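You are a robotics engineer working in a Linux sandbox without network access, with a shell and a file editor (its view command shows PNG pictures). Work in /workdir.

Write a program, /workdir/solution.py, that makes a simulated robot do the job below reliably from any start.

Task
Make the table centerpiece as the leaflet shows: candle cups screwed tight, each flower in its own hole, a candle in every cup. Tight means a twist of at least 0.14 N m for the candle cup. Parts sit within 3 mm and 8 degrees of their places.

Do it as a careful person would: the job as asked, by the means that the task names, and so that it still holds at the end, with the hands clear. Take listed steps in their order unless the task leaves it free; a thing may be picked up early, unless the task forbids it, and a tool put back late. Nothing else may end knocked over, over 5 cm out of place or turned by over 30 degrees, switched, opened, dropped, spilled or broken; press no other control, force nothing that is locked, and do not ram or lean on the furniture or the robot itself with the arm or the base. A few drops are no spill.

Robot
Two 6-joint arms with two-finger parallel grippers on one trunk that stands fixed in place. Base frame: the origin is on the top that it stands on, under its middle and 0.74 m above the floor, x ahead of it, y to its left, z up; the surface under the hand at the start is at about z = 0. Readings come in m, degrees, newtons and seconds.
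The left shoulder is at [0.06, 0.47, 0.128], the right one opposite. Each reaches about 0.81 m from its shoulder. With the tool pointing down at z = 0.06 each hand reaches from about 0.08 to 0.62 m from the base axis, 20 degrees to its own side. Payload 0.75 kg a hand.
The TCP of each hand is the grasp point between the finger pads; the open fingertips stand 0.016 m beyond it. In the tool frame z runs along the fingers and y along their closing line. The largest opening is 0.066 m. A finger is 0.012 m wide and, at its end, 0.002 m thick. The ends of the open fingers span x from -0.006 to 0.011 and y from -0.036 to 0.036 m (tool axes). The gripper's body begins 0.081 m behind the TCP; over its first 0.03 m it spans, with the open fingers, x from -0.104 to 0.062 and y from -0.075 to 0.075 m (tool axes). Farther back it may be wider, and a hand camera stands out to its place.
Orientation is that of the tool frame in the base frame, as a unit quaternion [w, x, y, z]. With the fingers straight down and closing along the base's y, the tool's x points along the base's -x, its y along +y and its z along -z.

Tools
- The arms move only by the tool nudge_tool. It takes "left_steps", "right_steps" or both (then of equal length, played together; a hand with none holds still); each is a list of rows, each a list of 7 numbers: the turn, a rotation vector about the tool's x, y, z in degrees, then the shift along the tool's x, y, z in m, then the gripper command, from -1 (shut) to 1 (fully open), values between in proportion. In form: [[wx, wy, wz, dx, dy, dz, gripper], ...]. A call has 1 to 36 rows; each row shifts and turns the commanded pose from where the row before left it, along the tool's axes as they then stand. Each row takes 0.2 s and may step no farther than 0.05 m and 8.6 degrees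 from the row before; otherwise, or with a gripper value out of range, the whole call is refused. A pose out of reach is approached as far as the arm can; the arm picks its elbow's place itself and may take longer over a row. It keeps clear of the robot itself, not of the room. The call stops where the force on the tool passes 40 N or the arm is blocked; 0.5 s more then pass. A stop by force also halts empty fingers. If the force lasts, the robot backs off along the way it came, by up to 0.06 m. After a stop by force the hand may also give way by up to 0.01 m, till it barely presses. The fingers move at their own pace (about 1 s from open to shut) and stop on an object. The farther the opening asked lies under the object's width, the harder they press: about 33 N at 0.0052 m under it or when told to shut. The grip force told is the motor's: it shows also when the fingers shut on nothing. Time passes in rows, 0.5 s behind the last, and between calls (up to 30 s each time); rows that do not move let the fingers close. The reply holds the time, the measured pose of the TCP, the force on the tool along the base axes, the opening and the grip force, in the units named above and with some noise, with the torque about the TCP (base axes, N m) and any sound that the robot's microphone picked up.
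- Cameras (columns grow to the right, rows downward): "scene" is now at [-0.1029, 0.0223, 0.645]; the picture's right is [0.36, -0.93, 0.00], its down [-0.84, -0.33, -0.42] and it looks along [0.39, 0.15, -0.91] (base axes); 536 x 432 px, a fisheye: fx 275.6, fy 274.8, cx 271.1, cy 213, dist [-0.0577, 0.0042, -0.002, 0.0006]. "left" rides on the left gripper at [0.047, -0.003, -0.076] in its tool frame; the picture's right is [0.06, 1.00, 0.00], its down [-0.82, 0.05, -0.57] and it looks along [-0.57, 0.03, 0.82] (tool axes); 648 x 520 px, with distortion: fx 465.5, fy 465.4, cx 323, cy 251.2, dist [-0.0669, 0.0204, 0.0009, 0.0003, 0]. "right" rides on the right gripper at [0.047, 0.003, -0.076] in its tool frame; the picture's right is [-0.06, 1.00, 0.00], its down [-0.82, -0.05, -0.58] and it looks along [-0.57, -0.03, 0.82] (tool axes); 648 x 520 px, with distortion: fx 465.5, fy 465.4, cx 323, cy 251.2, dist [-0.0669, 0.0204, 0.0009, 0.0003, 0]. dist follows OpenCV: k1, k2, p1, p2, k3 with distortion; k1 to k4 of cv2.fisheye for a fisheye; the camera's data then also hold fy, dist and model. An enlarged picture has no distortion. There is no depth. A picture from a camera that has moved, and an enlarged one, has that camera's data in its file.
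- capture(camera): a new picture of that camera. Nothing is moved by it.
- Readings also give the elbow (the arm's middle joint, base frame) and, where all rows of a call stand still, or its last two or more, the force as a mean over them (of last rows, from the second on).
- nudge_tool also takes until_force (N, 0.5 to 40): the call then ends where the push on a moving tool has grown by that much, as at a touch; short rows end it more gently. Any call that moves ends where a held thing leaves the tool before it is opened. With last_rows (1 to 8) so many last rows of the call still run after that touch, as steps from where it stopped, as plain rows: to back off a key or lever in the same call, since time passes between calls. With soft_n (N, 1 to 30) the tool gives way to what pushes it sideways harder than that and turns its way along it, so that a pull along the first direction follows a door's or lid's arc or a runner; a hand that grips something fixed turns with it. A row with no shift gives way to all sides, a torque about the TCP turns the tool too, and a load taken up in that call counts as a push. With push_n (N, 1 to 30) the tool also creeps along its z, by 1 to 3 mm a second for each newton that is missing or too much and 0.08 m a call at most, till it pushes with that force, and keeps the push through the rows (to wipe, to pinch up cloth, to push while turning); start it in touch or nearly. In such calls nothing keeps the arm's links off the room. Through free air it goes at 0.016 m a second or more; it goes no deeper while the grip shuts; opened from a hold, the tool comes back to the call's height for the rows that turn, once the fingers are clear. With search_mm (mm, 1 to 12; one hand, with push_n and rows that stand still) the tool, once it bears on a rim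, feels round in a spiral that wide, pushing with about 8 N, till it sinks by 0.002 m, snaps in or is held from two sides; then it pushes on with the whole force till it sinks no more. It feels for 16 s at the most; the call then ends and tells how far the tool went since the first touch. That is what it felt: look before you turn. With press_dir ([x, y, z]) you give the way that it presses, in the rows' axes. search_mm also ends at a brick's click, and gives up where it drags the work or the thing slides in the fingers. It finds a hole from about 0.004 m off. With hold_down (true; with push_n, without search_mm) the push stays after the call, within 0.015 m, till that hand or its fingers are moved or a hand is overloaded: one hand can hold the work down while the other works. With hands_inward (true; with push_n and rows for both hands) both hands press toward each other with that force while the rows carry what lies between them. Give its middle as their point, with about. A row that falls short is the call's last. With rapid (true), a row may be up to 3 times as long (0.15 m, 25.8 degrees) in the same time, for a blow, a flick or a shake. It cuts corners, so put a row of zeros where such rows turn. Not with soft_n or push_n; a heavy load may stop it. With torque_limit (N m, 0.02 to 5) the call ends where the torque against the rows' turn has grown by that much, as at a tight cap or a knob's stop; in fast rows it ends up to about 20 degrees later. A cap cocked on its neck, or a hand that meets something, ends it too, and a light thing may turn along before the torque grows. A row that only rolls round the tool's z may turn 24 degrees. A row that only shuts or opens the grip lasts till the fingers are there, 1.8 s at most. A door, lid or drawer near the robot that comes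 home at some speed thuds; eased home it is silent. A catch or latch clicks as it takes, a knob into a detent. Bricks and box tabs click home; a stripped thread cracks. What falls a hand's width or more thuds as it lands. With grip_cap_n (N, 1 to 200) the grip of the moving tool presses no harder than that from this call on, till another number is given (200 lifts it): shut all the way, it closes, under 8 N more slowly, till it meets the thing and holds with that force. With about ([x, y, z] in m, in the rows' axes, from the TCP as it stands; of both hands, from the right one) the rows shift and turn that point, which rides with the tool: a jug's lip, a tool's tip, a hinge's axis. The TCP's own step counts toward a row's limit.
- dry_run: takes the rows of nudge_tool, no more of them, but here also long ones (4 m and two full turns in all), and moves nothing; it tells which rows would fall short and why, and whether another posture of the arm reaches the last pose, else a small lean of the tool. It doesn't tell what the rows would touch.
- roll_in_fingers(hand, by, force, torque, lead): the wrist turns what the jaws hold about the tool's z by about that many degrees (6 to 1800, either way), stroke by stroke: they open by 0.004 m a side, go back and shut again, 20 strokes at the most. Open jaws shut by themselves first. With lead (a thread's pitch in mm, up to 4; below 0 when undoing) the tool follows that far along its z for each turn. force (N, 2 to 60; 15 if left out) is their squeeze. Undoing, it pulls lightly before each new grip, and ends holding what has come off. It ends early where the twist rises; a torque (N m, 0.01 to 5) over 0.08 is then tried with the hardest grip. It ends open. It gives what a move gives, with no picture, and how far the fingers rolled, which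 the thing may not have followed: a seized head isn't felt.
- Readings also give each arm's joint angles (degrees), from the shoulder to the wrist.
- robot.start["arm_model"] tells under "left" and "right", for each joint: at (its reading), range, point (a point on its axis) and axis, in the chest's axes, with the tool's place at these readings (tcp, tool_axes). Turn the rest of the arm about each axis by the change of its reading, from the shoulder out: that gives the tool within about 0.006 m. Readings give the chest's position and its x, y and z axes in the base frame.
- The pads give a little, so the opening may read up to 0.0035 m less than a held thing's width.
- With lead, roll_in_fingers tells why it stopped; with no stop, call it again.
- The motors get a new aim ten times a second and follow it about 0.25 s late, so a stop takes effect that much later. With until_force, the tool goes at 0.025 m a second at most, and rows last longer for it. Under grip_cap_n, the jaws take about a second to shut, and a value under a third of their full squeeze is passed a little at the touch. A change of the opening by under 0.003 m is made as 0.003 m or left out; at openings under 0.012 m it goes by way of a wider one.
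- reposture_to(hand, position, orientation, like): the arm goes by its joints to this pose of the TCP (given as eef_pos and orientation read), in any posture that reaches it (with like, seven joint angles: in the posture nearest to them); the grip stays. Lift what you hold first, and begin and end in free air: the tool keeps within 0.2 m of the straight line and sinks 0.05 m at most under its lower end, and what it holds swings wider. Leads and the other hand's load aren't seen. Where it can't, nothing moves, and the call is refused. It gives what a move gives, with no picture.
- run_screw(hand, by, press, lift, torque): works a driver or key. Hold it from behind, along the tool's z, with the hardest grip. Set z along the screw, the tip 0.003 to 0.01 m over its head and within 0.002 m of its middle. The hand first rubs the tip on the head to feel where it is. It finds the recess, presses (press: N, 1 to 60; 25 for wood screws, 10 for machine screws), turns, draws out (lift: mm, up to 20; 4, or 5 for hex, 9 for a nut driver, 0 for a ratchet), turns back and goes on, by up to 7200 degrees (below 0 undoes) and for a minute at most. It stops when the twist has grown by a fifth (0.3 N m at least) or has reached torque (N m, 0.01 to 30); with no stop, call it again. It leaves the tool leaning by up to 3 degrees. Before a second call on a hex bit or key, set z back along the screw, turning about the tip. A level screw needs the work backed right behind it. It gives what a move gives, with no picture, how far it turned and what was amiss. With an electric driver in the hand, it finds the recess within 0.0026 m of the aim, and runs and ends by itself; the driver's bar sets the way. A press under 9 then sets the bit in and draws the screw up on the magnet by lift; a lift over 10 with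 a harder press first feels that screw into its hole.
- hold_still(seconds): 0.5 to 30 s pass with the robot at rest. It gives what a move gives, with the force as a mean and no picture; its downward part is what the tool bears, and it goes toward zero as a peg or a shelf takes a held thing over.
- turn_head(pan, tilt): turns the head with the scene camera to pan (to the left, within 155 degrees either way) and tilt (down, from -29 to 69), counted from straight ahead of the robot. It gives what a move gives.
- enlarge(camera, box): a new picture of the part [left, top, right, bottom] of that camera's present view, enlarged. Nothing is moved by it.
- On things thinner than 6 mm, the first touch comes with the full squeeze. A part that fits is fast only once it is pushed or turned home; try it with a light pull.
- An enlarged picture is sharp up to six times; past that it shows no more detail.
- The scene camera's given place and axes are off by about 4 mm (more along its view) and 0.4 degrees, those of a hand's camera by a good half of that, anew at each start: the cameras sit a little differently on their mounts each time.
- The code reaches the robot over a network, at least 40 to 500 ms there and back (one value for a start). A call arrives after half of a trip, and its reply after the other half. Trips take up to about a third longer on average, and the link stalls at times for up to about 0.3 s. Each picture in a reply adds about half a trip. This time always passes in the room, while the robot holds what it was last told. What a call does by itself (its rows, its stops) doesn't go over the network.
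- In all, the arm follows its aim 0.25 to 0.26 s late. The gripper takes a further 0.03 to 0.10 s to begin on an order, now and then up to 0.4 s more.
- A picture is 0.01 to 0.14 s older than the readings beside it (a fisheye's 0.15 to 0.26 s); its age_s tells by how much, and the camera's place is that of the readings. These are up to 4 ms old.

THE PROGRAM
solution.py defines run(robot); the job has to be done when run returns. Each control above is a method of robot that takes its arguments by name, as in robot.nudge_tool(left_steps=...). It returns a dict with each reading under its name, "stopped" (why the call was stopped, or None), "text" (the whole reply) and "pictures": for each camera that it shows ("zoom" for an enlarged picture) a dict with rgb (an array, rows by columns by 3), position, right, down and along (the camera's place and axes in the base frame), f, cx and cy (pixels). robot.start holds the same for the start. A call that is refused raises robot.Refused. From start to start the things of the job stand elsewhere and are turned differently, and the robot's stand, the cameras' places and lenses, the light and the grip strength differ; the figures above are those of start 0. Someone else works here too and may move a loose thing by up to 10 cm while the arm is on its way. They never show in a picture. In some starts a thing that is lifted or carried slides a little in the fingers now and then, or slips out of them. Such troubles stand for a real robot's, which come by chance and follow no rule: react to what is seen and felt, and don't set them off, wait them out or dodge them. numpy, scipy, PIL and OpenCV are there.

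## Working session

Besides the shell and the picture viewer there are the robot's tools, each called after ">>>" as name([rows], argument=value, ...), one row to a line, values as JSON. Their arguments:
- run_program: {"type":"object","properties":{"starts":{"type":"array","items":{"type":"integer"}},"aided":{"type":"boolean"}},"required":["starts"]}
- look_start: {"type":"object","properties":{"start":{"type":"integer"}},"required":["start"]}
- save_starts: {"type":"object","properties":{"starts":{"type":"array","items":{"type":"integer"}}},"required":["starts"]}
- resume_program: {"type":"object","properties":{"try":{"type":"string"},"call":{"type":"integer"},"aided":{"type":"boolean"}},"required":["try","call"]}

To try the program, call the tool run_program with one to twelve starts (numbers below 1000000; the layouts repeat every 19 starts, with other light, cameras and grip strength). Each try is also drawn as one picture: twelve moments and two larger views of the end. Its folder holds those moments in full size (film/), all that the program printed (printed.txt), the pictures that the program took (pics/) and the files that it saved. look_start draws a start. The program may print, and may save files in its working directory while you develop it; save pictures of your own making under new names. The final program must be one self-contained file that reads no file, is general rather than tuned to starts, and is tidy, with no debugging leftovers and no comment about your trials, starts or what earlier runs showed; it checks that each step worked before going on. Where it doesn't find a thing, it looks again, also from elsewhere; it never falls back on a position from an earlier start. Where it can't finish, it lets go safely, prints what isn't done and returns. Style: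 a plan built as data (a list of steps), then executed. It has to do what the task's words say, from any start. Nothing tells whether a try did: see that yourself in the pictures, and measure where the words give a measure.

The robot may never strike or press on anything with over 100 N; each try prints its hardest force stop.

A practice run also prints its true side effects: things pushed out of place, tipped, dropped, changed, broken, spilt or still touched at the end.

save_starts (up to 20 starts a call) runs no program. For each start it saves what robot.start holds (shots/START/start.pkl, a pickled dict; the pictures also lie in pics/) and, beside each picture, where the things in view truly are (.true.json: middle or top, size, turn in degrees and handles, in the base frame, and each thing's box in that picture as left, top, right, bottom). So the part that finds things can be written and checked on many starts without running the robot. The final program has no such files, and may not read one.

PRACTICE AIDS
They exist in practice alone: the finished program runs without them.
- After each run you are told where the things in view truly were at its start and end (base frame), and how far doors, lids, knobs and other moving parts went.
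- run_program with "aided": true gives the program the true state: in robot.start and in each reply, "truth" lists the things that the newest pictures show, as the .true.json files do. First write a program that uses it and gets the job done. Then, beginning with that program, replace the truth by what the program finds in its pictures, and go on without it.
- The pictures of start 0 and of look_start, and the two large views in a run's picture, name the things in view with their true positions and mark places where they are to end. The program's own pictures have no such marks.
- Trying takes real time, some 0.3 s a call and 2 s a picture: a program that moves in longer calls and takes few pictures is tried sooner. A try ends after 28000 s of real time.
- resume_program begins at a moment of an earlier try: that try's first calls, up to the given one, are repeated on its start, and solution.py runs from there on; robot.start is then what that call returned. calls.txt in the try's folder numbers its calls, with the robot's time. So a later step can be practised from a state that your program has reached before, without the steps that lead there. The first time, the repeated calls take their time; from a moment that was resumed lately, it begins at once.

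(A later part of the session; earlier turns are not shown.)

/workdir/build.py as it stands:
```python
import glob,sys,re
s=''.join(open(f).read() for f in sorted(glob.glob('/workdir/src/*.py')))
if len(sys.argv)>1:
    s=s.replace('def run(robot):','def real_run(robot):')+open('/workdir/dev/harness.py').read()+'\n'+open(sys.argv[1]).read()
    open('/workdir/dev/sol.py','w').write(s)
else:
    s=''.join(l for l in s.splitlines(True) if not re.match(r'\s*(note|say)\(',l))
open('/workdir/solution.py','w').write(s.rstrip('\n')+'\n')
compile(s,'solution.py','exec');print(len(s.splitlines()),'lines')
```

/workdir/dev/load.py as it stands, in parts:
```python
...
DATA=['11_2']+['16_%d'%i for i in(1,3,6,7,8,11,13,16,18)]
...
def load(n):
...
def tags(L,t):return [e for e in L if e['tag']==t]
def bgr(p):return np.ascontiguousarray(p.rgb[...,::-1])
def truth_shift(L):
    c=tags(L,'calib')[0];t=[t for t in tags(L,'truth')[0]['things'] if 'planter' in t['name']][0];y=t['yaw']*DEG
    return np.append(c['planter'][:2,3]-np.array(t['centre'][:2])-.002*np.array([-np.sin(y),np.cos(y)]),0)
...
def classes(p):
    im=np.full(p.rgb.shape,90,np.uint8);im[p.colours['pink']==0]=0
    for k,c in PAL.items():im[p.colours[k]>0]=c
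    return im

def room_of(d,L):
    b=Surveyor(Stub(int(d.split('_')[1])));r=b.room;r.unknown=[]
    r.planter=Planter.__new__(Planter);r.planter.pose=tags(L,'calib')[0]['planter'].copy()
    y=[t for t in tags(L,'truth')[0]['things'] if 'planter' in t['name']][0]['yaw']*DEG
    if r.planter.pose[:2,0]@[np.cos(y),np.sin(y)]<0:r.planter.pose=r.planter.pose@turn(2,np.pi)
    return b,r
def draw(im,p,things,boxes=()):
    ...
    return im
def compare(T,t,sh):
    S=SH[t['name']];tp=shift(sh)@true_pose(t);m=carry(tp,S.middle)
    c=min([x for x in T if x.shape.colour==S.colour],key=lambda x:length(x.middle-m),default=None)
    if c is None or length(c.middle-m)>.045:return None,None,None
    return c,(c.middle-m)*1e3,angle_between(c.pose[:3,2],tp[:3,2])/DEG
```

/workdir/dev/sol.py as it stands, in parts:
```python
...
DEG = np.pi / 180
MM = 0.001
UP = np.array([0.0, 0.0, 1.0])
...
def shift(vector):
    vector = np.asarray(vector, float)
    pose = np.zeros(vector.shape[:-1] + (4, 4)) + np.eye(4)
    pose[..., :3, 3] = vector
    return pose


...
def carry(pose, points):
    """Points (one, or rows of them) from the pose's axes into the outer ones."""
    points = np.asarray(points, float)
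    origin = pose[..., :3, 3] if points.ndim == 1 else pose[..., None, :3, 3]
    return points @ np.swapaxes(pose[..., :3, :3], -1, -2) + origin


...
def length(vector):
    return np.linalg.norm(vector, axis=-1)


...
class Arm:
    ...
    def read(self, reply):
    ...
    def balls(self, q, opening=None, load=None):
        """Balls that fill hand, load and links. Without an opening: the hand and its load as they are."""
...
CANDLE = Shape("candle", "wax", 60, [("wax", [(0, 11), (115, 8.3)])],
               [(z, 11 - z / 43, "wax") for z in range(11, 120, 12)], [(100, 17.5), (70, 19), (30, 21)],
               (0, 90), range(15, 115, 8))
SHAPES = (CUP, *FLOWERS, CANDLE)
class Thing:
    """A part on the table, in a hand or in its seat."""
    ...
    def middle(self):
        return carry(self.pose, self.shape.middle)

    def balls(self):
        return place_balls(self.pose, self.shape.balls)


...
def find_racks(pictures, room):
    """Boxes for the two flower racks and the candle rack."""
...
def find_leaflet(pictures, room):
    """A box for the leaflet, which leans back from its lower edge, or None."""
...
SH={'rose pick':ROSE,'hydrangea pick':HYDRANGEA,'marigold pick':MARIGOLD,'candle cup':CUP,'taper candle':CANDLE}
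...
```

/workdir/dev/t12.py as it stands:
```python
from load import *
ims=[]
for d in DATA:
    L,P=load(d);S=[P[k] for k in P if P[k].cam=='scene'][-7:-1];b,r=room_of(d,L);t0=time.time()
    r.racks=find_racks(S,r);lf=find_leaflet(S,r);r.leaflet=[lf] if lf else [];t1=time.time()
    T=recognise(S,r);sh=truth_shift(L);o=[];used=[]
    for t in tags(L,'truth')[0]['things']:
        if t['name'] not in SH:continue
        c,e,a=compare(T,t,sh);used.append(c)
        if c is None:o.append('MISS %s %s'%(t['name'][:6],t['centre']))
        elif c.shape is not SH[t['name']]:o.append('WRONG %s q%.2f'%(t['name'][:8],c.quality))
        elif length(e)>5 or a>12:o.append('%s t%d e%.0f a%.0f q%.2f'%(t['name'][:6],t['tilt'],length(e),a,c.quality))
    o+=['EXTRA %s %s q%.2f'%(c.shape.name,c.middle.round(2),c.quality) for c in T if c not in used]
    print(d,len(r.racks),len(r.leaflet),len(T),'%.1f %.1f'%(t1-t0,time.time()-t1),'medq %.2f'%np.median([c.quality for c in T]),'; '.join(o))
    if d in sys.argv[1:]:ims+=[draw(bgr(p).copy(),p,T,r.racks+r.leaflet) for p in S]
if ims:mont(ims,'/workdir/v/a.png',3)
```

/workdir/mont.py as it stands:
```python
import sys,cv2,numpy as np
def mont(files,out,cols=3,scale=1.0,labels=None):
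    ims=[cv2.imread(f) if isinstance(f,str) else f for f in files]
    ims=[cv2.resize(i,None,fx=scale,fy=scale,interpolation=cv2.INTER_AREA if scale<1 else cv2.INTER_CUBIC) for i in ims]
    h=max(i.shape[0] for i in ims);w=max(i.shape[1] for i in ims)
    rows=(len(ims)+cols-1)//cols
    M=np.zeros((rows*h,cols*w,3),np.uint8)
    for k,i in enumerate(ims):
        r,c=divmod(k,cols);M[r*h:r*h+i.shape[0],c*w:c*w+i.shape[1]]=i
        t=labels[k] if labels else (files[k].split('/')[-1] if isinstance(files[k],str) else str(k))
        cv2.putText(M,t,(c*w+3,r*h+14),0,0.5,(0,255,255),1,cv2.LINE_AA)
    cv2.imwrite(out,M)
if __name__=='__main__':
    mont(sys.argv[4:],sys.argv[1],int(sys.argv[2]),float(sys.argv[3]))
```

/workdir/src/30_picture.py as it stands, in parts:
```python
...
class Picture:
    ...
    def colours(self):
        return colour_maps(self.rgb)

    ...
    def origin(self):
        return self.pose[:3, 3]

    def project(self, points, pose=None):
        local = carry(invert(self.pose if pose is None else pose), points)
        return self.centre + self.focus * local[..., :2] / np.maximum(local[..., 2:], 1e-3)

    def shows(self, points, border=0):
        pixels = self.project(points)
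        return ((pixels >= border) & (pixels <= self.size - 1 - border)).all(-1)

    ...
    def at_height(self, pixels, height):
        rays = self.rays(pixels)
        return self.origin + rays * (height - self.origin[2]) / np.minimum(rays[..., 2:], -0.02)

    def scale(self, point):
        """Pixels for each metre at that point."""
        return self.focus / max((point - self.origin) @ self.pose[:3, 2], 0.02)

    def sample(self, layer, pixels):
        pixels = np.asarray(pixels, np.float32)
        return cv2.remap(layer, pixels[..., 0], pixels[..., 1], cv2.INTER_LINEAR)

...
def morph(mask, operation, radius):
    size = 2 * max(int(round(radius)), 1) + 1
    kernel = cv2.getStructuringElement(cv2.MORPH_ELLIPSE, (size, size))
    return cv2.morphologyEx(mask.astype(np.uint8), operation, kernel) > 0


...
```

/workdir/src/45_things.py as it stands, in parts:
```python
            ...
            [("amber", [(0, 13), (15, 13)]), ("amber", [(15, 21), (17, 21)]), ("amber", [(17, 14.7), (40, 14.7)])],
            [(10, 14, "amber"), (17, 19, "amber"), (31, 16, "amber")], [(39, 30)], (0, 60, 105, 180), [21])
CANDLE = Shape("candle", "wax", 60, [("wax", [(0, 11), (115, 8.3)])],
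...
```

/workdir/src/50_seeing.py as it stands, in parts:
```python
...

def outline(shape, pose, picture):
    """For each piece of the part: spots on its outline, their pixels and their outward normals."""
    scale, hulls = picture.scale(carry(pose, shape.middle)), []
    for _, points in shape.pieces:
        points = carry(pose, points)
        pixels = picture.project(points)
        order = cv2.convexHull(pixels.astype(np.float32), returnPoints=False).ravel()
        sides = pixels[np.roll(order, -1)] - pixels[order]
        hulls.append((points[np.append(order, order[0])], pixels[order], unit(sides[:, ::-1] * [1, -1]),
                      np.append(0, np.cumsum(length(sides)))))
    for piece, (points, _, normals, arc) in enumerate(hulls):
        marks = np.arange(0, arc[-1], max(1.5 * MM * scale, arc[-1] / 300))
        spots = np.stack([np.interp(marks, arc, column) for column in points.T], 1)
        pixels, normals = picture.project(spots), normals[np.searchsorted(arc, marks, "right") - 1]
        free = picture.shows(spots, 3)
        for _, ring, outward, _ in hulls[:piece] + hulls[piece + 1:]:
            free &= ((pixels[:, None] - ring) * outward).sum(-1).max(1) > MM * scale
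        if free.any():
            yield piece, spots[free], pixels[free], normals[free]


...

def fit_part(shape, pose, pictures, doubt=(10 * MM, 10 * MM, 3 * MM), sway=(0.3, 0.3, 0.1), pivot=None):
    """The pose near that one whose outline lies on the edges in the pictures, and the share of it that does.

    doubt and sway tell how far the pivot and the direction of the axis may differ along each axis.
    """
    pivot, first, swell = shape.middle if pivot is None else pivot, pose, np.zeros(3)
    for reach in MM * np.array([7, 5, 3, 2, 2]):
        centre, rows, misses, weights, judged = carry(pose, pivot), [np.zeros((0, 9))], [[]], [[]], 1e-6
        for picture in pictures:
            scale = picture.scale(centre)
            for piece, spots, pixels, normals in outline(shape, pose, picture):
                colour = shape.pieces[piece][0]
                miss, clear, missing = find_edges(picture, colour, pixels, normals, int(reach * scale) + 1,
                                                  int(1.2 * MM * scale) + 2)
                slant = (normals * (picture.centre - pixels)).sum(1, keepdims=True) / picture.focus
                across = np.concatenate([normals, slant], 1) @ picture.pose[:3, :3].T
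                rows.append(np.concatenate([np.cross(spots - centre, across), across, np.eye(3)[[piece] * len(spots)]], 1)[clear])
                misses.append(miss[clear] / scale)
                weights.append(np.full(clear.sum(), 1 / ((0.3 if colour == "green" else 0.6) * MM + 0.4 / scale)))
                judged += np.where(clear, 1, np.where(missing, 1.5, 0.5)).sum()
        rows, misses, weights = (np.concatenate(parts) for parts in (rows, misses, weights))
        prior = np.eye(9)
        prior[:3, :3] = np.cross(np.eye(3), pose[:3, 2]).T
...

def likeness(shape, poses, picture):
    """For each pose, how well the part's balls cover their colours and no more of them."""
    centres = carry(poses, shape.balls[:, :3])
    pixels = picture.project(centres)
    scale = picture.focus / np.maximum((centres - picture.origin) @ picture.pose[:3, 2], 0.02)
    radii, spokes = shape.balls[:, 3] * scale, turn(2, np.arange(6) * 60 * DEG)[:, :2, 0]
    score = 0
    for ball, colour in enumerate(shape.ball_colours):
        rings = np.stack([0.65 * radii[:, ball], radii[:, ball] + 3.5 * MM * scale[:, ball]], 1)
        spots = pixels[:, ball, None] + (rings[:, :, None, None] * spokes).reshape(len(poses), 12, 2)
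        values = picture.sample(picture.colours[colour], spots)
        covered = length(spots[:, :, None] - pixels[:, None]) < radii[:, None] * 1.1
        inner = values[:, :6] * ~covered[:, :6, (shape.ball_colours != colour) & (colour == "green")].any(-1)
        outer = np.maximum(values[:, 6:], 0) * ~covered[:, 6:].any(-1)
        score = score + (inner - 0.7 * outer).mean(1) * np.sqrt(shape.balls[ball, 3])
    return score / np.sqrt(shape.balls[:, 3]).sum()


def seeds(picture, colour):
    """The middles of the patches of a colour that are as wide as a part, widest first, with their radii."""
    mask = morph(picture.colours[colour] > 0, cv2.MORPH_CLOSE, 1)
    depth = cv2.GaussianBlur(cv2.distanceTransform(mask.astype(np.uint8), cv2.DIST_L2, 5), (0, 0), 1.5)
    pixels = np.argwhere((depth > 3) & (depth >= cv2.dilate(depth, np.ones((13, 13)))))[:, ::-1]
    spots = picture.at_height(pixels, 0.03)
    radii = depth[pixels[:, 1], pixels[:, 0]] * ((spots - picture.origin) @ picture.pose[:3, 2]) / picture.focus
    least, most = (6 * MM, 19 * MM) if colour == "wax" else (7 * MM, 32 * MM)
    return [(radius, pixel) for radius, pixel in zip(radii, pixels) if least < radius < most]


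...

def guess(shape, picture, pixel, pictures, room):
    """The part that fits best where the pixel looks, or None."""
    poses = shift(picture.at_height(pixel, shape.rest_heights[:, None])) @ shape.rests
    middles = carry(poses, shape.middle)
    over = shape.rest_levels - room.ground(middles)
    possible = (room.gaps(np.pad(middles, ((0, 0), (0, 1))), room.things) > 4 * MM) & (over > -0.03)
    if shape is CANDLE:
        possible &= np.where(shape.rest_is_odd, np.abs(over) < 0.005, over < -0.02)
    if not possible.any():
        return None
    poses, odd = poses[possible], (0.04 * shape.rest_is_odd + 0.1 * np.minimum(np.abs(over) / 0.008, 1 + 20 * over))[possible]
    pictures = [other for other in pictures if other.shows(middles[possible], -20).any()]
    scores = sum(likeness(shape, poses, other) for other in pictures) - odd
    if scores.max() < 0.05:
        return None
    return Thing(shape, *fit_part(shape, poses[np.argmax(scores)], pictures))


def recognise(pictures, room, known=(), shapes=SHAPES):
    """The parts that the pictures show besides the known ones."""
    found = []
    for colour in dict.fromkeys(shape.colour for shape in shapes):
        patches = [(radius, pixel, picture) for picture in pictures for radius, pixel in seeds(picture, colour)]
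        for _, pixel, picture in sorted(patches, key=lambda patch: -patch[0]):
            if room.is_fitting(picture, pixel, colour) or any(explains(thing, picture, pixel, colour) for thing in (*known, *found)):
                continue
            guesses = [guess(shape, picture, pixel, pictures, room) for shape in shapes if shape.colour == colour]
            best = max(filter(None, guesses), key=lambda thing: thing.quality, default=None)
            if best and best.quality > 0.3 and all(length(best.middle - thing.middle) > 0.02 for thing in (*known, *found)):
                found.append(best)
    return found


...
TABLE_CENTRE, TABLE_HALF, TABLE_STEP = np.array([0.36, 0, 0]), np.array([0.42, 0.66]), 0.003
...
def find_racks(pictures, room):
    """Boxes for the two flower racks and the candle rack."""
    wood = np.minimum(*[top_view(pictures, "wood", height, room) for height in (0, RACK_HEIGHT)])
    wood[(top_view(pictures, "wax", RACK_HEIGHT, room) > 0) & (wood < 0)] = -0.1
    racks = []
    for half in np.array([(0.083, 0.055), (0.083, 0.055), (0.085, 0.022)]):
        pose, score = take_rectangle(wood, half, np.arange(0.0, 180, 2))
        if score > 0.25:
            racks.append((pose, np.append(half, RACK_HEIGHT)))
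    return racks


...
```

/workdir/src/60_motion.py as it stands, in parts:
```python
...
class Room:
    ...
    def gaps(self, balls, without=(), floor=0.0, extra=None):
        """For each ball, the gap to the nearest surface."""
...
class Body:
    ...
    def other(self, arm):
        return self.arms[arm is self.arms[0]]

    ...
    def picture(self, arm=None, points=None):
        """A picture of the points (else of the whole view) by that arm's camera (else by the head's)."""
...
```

```bash
cd /workdir; python3 - <<'EOF'
s=open('src/50_seeing.py').read()
s=s.replace("[(0.083, 0.055), (0.083, 0.055), (0.085, 0.022)]","[(0.088, 0.061), (0.088, 0.061), (0.083, 0.022)]")
s=s.replace("sway=(0.3, 0.3, 0.1), pivot=None):","sway=(0.3, 0.3, 0.1), pivot=None, floor=-1.0):")
s=s.replace("may differ along each axis.\n","may differ along each axis;\n    what lies below the floor is hidden.\n")
s=s.replace("in outline(shape, pose, picture):\n                colour","in outline(shape, pose, picture, floor):\n                colour")
s=s.replace("def outline(shape, pose, picture):","def outline(shape, pose, picture, floor=-1.0):")
s=s.replace("free = picture.shows(spots, 3)","free = picture.shows(spots, 3) & (spots[:, 2] > floor)")
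s=s.replace("def likeness(shape, poses, picture):","def likeness(shape, poses, picture, floors):")
s=s.replace(".mean(1) * np.sqrt(shape.balls[ball, 3])",".mean(1) * np.sqrt(shape.balls[ball, 3]) * (centres[:, ball, 2] > floors)")
a=s.index("def guess(");b=s.index("def recognise(")
s=s[:a]+'''def guess(shape, picture, pixel, pictures, room):
    """The part that fits best where the pixel looks, or None. An unusual way to lie needs more proof."""
    poses = shift(picture.at_height(pixel, shape.rest_heights[:, None])) @ shape.rests
    middles = carry(poses, shape.middle)
    ground = room.ground(middles)
    over, upright = shape.rest_levels - ground, poses[:, 2, 2] > 0.95
    sunk = upright & (np.abs(over + 0.023) < 0.003)
    possible = (np.abs(middles - TABLE_CENTRE)[:, :2] < TABLE_HALF - 0.04).all(1) & (sunk | (over > -0.005))
    possible &= room.gaps(np.pad(middles, ((0, 0), (0, 1))), room.things) > 4 * MM
    if shape is CANDLE:
        possible &= sunk | shape.rest_is_odd & (over < 0.005)
    if not possible.any():
        return None
    odd = np.where(sunk, 0, 0.12 * shape.rest_is_odd + np.clip(10 * over, 0, 0.3) + 0.2 * shape.rest_is_odd * (shape is CANDLE))
    poses, odd, floors = poses[possible], odd[possible], np.where(sunk, ground, -1)[possible]
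    pictures = [other for other in pictures if other.shows(middles[possible], -20).any()]
    scores = sum(likeness(shape, poses, other, floors) for other in pictures)
    views = len({tuple(other.origin.round(2)) for other in pictures})
    best = np.argmax(scores / len(pictures) - odd / views ** 2)
    if scores[best] < 0.1:
        return None
    pose, quality = fit_part(shape, poses[best], pictures, floor=floors[best])
    return Thing(shape, pose, quality - odd[best] / views ** 2)


'''+s[b:]
open('src/50_seeing.py','w').write(s)
s=open('dev/t12.py').read()
s=s.replace("length(e)>5 or a>12","length(e)>8 or a>20").replace("t['name'][:6],t['tilt']","t['name'][:3],t['tilt']").replace("t['name'][:6],t['centre']","t['name'][:3],t['centre'][:2]").replace("c.middle.round(2)","c.middle[:2].round(2)")
open('dev/t12.py','w').write(s)
EOF
python3 build.py dev/exp4.py; cd dev; python3 t12.py 16_1
```

```text
1210 lines
11_2 3 1 15 0.8 1.6 medq 0.70 ros t71 e21 a18 q0.59; MISS mar [0.483, -0.101]; WRONG candle c q0.44; EXTRA candle cup [ 0.53 -0.42] q0.55
16_1 3 1 15 0.8 1.4 medq 0.76 ros t71 e38 a145 q0.69; MISS mar [0.491, 0.422]; EXTRA candle cup [ 0.53 -0.39] q0.79
16_3 3 1 16 0.7 3.4 medq 0.76 hyd t90 e4 a95 q0.70; mar t90 e22 a52 q0.56; ros t71 e9 a11 q0.71; EXTRA candle cup [ 0.44 -0.14] q0.84
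16_6 3 1 16 0.7 2.3 medq 0.78 ros t71 e12 a10 q0.63; mar t90 e10 a29 q0.62; ros t71 e10 a14 q0.69; hyd t90 e10 a2 q0.74; WRONG candle c q0.40; EXTRA candle cup [ 0.46 -0.25] q0.80
16_7 3 1 16 0.7 2.3 medq 0.81 ros t71 e11 a11 q0.80; ros t180 e12 a108 q0.41; EXTRA candle cup [ 0.36 -0.16] q0.88
16_8 3 1 16 0.7 1.7 medq 0.83 hyd t90 e17 a61 q0.56; mar t90 e8 a67 q0.66; EXTRA candle cup [ 0.41 -0.48] q0.89
16_11 3 1 16 0.7 1.6 medq 0.81 hyd t90 e3 a30 q0.81; tap t0 e11 a7 q0.79; EXTRA candle cup [ 0.53 -0.28] q0.87
16_13 3 1 16 0.7 1.9 medq 0.75 ros t71 e37 a138 q0.69; hyd t90 e25 a49 q0.75; ros t72 e3 a81 q0.33; MISS hyd [0.432, -0.29]; EXTRA candle cup [ 0.44 -0.54] q0.83; EXTRA hydrangea [ 0.42 -0.28] q0.58
16_16 3 1 15 0.7 1.9 medq 0.85 hyd t132 e20 a56 q0.54; MISS mar [0.529, 0.203]; EXTRA candle cup [ 0.49 -0.23] q0.83
16_18 3 1 15 0.7 1.8 medq 0.74 MISS ros [0.448, 0.304]; ros t71 e21 a20 q0.79; ros t180 e14 a27 q0.37; EXTRA candle cup [ 0.11 -0.34] q0.82
```

```bash
cd /workdir; python3 - <<'EOF'
s=open('dev/load.py').read()
a=s.index('def compare')
s=s[:a]+'''def compare(T,t,sh):
    S=SH[t['name']];m=np.array(t['centre'])+sh;mid=lambda x:carry(x.pose,UP*t['size'][2]/2)
    c=min([x for x in T if x.shape.colour==S.colour],key=lambda x:length(mid(x)-m),default=None)
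    if c is None or length(mid(c)-m)>.045:return None,None,None
    return c,(mid(c)-m)*1e3,np.arccos(c.pose[2,2])/DEG-t['tilt']
'''
open('dev/load.py','w').write(s)
EOF
cd dev; sed -i 's/or a>20/or abs(a)>20/; s/for c in T if c not in used\]/for c in T if c not in used and c.shape is not CUP]/' t12.py; python3 t12.py
cat > t14.py <<'EOF'
from load import *
ims=[];E=[]
for d in DATA:
    L,P=load(d);S=[P[k] for k in P if P[k].cam=='scene'][-7:-1];b,r=room_of(d,L)
    r.racks=find_racks(S,r);r.leaflet=[find_leaflet(S,r)];sh=truth_shift(L);looks=tags(L,'look');o=[]
    for i,e in enumerate(looks):
        if e['k']!=1:continue
        V=[P[looks[i-1]['n']],P[e['n']]];t=e['thing'];t0=time.time()
        T=recognise(V,r);c,err,a=compare(T,t,sh)
        bad=c is None or c.shape is not SH[t['name']] or length(err)>3.5 or abs(a)>7
        if c is not None:E.append((SHAPES.index(SH[t['name']]),*err,a,c.quality))
        if bad:
            o.append('%s t%d %s'%(t['name'][:3],t['tilt'],'MISS' if c is None else '%s e%s a%.0f q%.2f'%(c.shape.name[:3],err.round(0),a,c.quality)))
            ims+=[draw(bgr(p).copy(),p,T) for p in V]
    print(d,'; '.join(o))
E=np.array(E)
for k,s in enumerate(SHAPES):
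    e=E[E[:,0]==k][:,1:];print(s.name,len(e),'med',np.median(e,0).round(2),'mad',(1.5*np.median(abs(e-np.median(e,0)),0)).round(2))
mont(ims[:24],'/workdir/v/a.png',6,.41)
EOF
python3 t14.py
```

```text
11_2 3 1 15 0.8 1.6 medq 0.70 ros t71 e15 a-17 q0.59; MISS mar [0.483, -0.101]; WRONG candle c q0.44
16_1 3 1 15 0.7 1.4 medq 0.76 MISS mar [0.491, 0.422]
16_3 3 1 16 0.7 3.3 medq 0.76 hyd t90 e27 a59 q0.70; mar t90 e4 a-52 q0.56
16_6 3 1 16 0.7 2.3 medq 0.78 ros t71 e9 a-8 q0.63; mar t90 e7 a21 q0.62; hyd t90 e10 a2 q0.74; WRONG candle c q0.40
16_7 3 1 16 0.7 2.3 medq 0.81 ros t180 e24 a-108 q0.41
16_8 3 1 16 0.7 1.8 medq 0.83 hyd t90 e11 a-32 q0.56; mar t90 e17 a49 q0.66
16_11 3 1 16 0.7 1.5 medq 0.81 hyd t90 e9 a28 q0.81; tap t0 e10 a7 q0.79
16_13 3 1 16 0.7 1.9 medq 0.75 hyd t90 e8 a-42 q0.75; ros t72 e30 a57 q0.33; hyd t90 e22 a-86 q0.58
16_16 3 1 15 0.7 1.8 medq 0.85 hyd t132 e17 a-40 q0.54; MISS mar [0.529, 0.203]
16_18 3 1 15 0.7 1.7 medq 0.74 MISS ros [0.448, 0.304]; ros t71 e14 a-20 q0.79; ros t180 e5 a-27 q0.37
11_2 tap t0 can e[ 2. -1.  4.] a1 q0.76; ros t71 ros e[ 3. -1. -2.] a-0 q0.88
16_1 hyd t90 hyd e[ 0. -4. -1.] a1 q0.92; tap t0 can e[ 2. -3.  3.] a0 q0.92
16_3 ros t32 ros e[-4. -1.  1.] a1 q0.79; can t0 can e[-2. -2. -1.] a42 q0.47; tap t0 can e[-4. -1.  4.] a1 q0.96; hyd t90 hyd e[-2.  0.  3.] a-19 q0.63
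16_6 mar t90 mar e[-4.  2. -3.] a1 q0.72; tap t0 can e[-2.  0.  4.] a0 q0.98; hyd t0 hyd e[ 8. -9. -0.] a20 q0.81; hyd t90 hyd e[ 8. -4. -0.] a-0 q0.95; can t0 can e[ 6. -0.  2.] a5 q0.92
16_7 tap t0 can e[-2.  2.  3.] a1 q0.92; ros t180 MISS; can t0 mar e[-1.  3. 30.] a176 q0.48
16_8 hyd t90 hyd e[ 4. -1. -0.] a-1 q0.77; mar t90 mar e[ 5. -0. -1.] a-3 q0.73; can t0 can e[-3. -1. -0.] a37 q0.62; hyd t90 hyd e[-3.  0. -0.] a0 q0.89
16_11 tap t0 can e[-2. -2.  3.] a0 q0.96; can t0 can e[ 1. -1. -2.] a156 q0.80
16_13 ros t71 ros e[3. 4. 1.] a-2 q0.72; ros t72 ros e[-3.  3.  1.] a-2 q0.71; can t0 mar e[10. -5.  1.] a24 q0.37
16_16 
16_18 ros t71 ros e[-2.  3. -2.] a-0 q0.82; ros t71 ros e[-3.  2. -1.] a-0 q0.87; tap t0 can e[-2.  1.  4.] a0 q0.79; tap t0 can e[-2.  1.  4.] a1 q0.84; ros t180 MISS
candle cup 8 med [-0.28 -1.22  0.3  30.93  0.71] mad [ 3.49  1.89  1.25 41.02  0.33]
rose 12 med [-0.09  1.33 -1.02  0.01  0.86] mad [3.03 2.41 1.29 0.59 0.05]
hydrangea 10 med [ 1.38  0.26 -0.25 -0.06  0.84] mad [4.68 2.22 0.21 0.76 0.11]
marigold 13 med [-0.78 -0.05 -0.9  -1.06  0.77] mad [1.59 2.11 0.85 1.81 0.04]
candle 11 med [-1.68  0.22  3.42  0.45  0.92] mad [2.21 1.24 0.77 0.28 0.07]
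```

View /workdir/v/a.png

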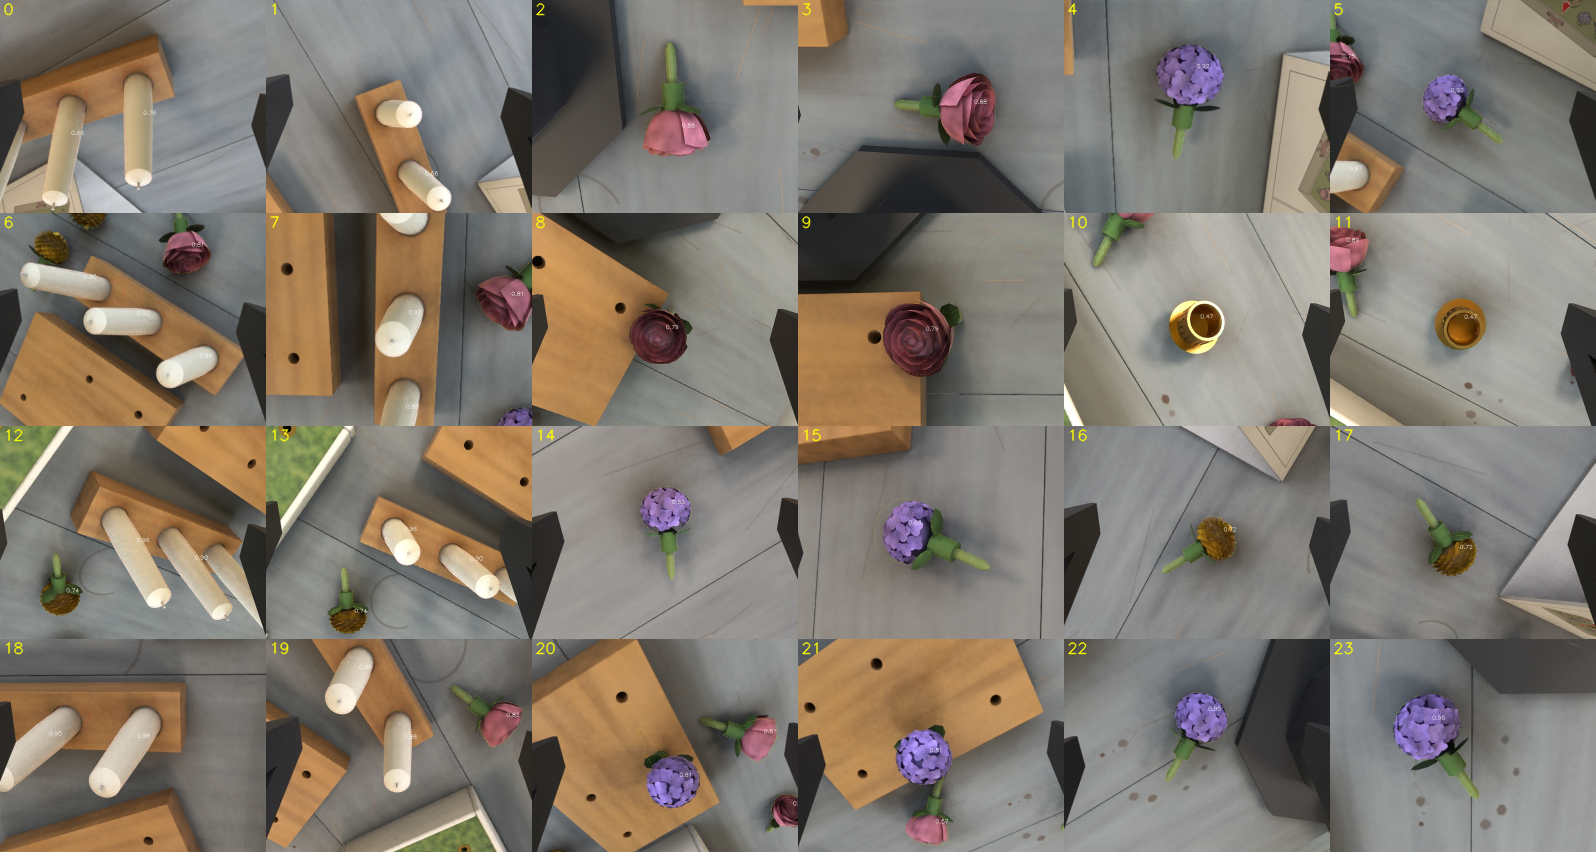

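```bash
cd /workdir/dev; cat > t14.py <<'EOF'
from load import *
ims=[];E=[]
def crop(im,p,P,r=.04,size=260):
    u=p.project(P);k=r*p.scale(P);M=np.array([[size/2/k,0,size/2-u[0]*size/2/k],[0,size/2/k,size/2-u[1]*size/2/k]])
    return cv2.warpAffine(im,M,(size,size))
for d in DATA:
    L,P=load(d);S=[P[k] for k in P if P[k].cam=='scene'][-7:-1];b,r=room_of(d,L)
    r.racks=find_racks(S,r);r.leaflet=[find_leaflet(S,r)];sh=truth_shift(L);looks=tags(L,'look');o=[];F=[]
    for i,e in enumerate(looks):
        if e['k']!=1:continue
        V=[P[looks[i-1]['n']],P[e['n']]];t=e['thing'];t0=time.time()
        T=recognise(V,r);c,err,a=compare(T,t,sh)
        bad=c is None or c.shape is not SH[t['name']] or abs(a)>7
        if not bad:E.append((SHAPES.index(SH[t['name']]),*err,a,c.quality));F.append((*t['centre'][:2],*err[:2]))
        else:
            o.append('%s t%d %s'%(t['name'][:3],t['tilt'],'MISS' if c is None else '%s a%.0f q%.2f'%(c.shape.name[:3],a,c.quality)))
            for p in V:ims+=[crop(bgr(p),p,np.array(t['centre'])),crop(draw(classes(p),p,T),p,np.array(t['centre']))]
    F=np.array(F);A=np.concatenate([np.stack([1+0*F[:,0],0*F[:,0],-F[:,1]],1),np.stack([0*F[:,0],1+0*F[:,0],F[:,0]],1)]);y=np.append(F[:,2],F[:,3]);x=np.linalg.lstsq(A,y,rcond=None)[0]
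    print(d,len(F),'rot %.2f'%(x[2]*.0573),'res',(y-A@x).round(1),'; '.join(o))
if ims:mont(ims[:48],'/workdir/v/a.png',8,.77)
EOF
python3 t14.py
```

```text
11_2 6 rot 0.05 res [ 0.2 -0.6  0.  -0.3  0.6  0.1 -0.9  0.2  0.8  0.1  0.5 -0.7] 
16_1 5 rot -0.28 res [-0.2  0.4 -0.2 -0.2  0.2 -0.2  0.2  0.1 -0.6  0.5] 
16_3 4 rot 0.12 res [-0.1  0.4 -0.3  0.1 -0.6  0.2 -0.4  0.7] can t0 can a42 q0.47; hyd t90 hyd a-19 q0.63
16_6 4 rot 0.84 res [-0.3  0.1  0.1  0.1 -0.4  0.2  0.3 -0. ] hyd t0 hyd a20 q0.81
16_7 4 rot 0.14 res [ 0.9 -0.8  0.1 -0.2  0.1  0.   0.2 -0.3] ros t180 MISS; can t0 mar a176 q0.48
16_8 5 rot -0.49 res [-0.1  0.1 -0.3  0.2  0.   0.7 -0.4 -0.2  0.4 -0.5] can t0 can a37 q0.62
16_11 4 rot 0.17 res [-0.3 -0.4  0.6  0.1  0.8 -0.1 -0.2 -0.5] can t0 can a156 q0.80
16_13 5 rot -0.39 res [ 0.3 -0.3  0.   0.1 -0.1  0.4 -0.1 -0.2  0.4 -0.5] can t0 mar a24 q0.37
16_16 5 rot 0.39 res [ 0.4  0.   0.2 -0.4 -0.2  0.4 -0.  -0.2 -0.5  0.4] 
16_18 5 rot 0.25 res [-0.1 -0.  -0.4  0.2  0.3  0.7  0.3 -0.6 -0.8  0.4] ros t180 MISS
```

View /workdir/v/a.png

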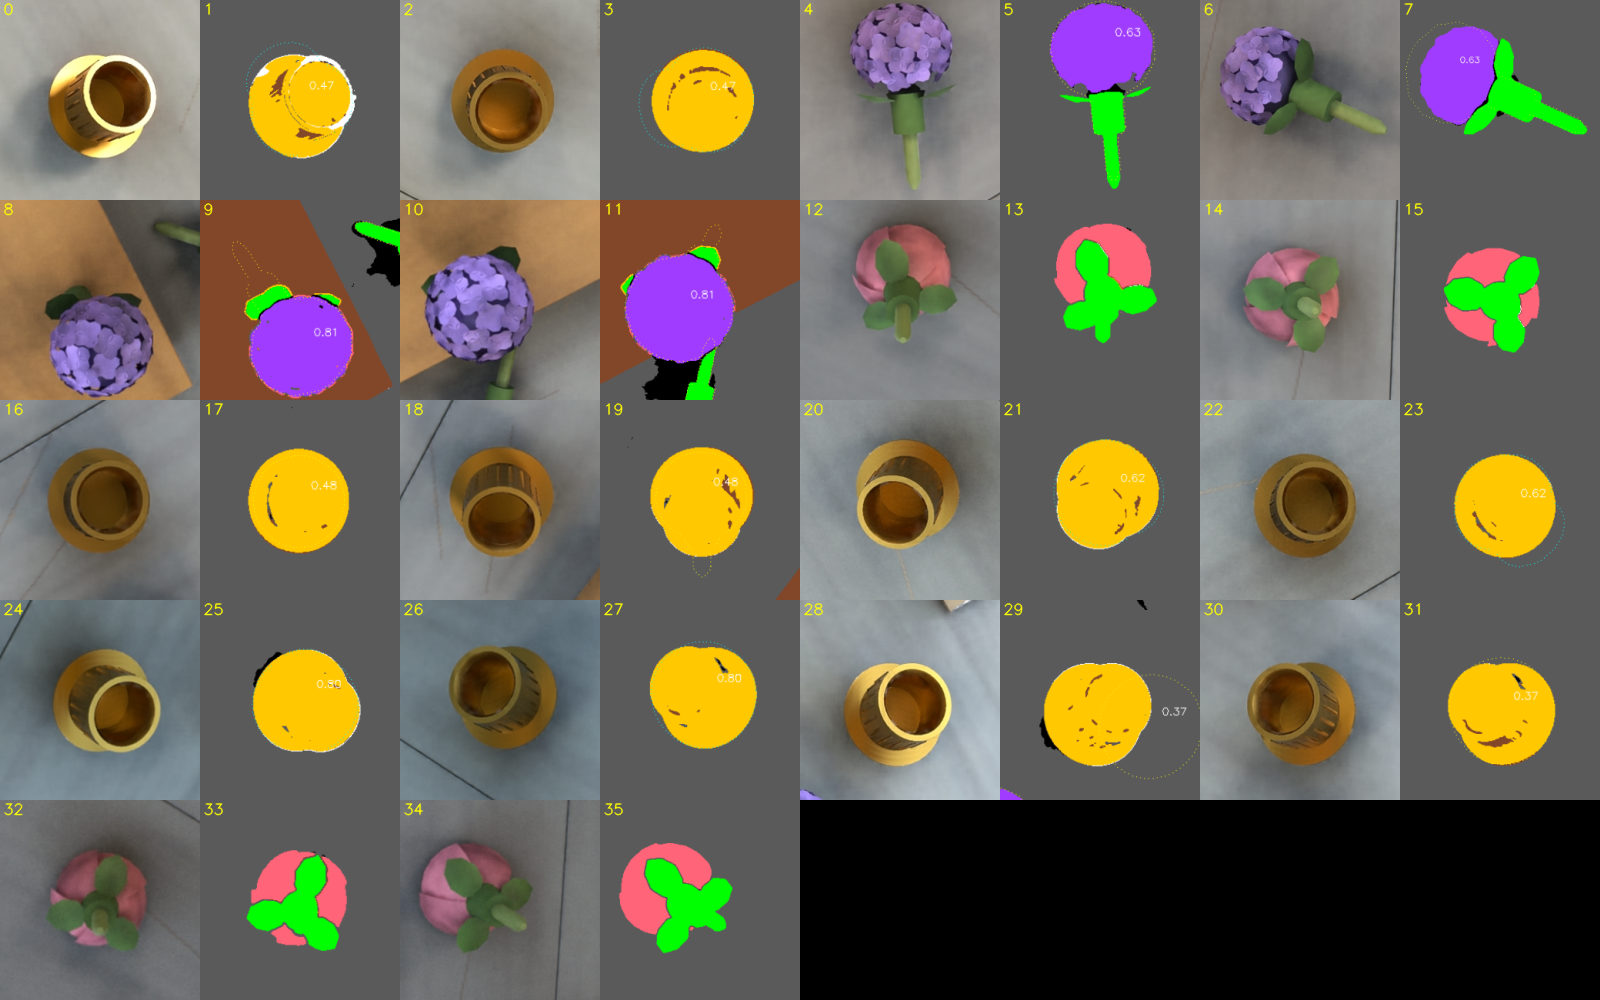

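```bash
cd /workdir; python3 - <<'EOF'
s=open('src/50_seeing.py').read()
s=s.replace("MM * np.array([7, 5, 3, 2, 2])","MM * np.array([8, 6, 4, 3, 2, 2])")
s=s.replace('''                slant = (normals''','''                missing &= picture.sample(picture.colours["green"], pixels[None])[0] < 0
                slant = (normals''')
s=s.replace('''        outer = np.maximum(values[:, 6:], 0)''','''        if colour != "green":
            inner = np.maximum(inner, np.minimum(picture.sample(picture.colours["green"], spots[:, :6]), 0))
        outer = np.maximum(values[:, 6:], 0)''')
s=s.replace('''    mask = morph(picture.colours[colour] > 0, cv2.MORPH_CLOSE, 1)
''','''    mask = morph(picture.colours[colour] > 0, cv2.MORPH_CLOSE, 1)
    if colour != "wax":
        span = min(11 * MM * picture.scale(picture.at_height(picture.size / 2, 0.03)), 45)
        mask |= morph(morph(mask, cv2.MORPH_OPEN, 2), cv2.MORPH_CLOSE, span) & morph(picture.colours["green"] > 0, cv2.MORPH_DILATE, 3)
''')
a=s.index("    scores = sum(likeness");b=s.index("def recognise(")
s=s[:a]+'''    views = len({tuple(other.origin.round(2)) for other in pictures})
    scores = sum(likeness(shape, poses, other, floors) for other in pictures) / len(pictures)
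    ranks, fits = np.where(scores > 0.05, scores - odd / views ** 2, -np.inf), []
    index = np.argmax(np.where(odd < 0.01, ranks, ranks - 1))
    while len(fits) < 2 * views and np.isfinite(ranks[index]) and not (fits and fits[0].quality > 0.8):
        standing = odd[index] < 0.01 and poses[index, 2, 2] > 0.99
        pose, quality = fit_part(shape, poses[index], pictures, floor=floors[index],
                                 sway=(0.01, 0.01, 0.1) if standing else (0.3, 0.3, 0.1))
        fits.append(Thing(shape, pose, quality - odd[index] / views))
        ranks[(poses[:, :3, 2] @ poses[index, :3, 2] > 0.94) & (length(poses[:, :3, 3] - poses[index, :3, 3]) < 0.02)] = -np.inf
        index = np.argmax(ranks)
    return max(fits, key=lambda thing: thing.quality, default=None)


'''+s[b:]
open('src/50_seeing.py','w').write(s)
s=open('src/45_things.py').read()
s=s.replace("(0, 60, 105, 180), [21])","(0, 60, 105, 180), [18])")
open('src/45_things.py','w').write(s)
EOF
python3 build.py dev/exp4.py; cd dev; sed -i "s/'res',(y-A@x).round(1)/'res %.1f'%abs(y-A@x).max()/" t14.py; python3 t12.py & python3 t14.py > /tmp/o; wait; cat /tmp/o
```

```text
1221 lines
11_2 3 1 15 1.0 2.2 medq 0.79 MISS mar [0.483, -0.101]
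16_1 3 1 15 0.8 1.8 medq 0.77 MISS mar [0.491, 0.422]
16_3 3 1 16 0.8 3.6 medq 0.83 ros t32 e21 a-2 q0.87
16_6 3 1 16 0.8 2.6 medq 0.83 mar t90 e10 a-4 q0.72; hyd t90 e10 a2 q0.84
16_7 3 1 16 0.8 3.3 medq 0.84 ros t180 e22 a-106 q0.80
16_8 3 1 16 0.9 2.2 medq 0.88 hyd t90 e11 a-32 q0.56; tap t0 e8 a0 q0.93
16_11 3 1 16 1.0 2.0 medq 0.84 mar t30 e18 a-2 q0.93
16_13 3 1 17 0.8 2.6 medq 0.81 ros t72 e33 a-2 q0.40; EXTRA candle [0.58 0.12] q0.36
16_16 3 1 15 0.9 2.3 medq 0.86 hyd t132 e17 a-40 q0.57; MISS mar [0.529, 0.203]
16_18 3 1 15 1.0 2.5 medq 0.76 MISS ros [0.448, 0.304]; ros t180 e21 a-101 q0.53
11_2 6 rot 0.10 res 0.8 
16_1 5 rot -0.28 res 0.6 
16_3 6 rot 0.12 res 0.8 
16_6 4 rot 0.85 res 0.5 hyd t0 hyd a20 q0.81
16_7 6 rot 0.08 res 0.8 
16_8 6 rot -0.49 res 0.7 
16_11 5 rot 0.15 res 0.9 
16_13 6 rot -0.40 res 0.6 
16_16 5 rot 0.38 res 0.5 
16_18 6 rot 0.28 res 0.6 
```

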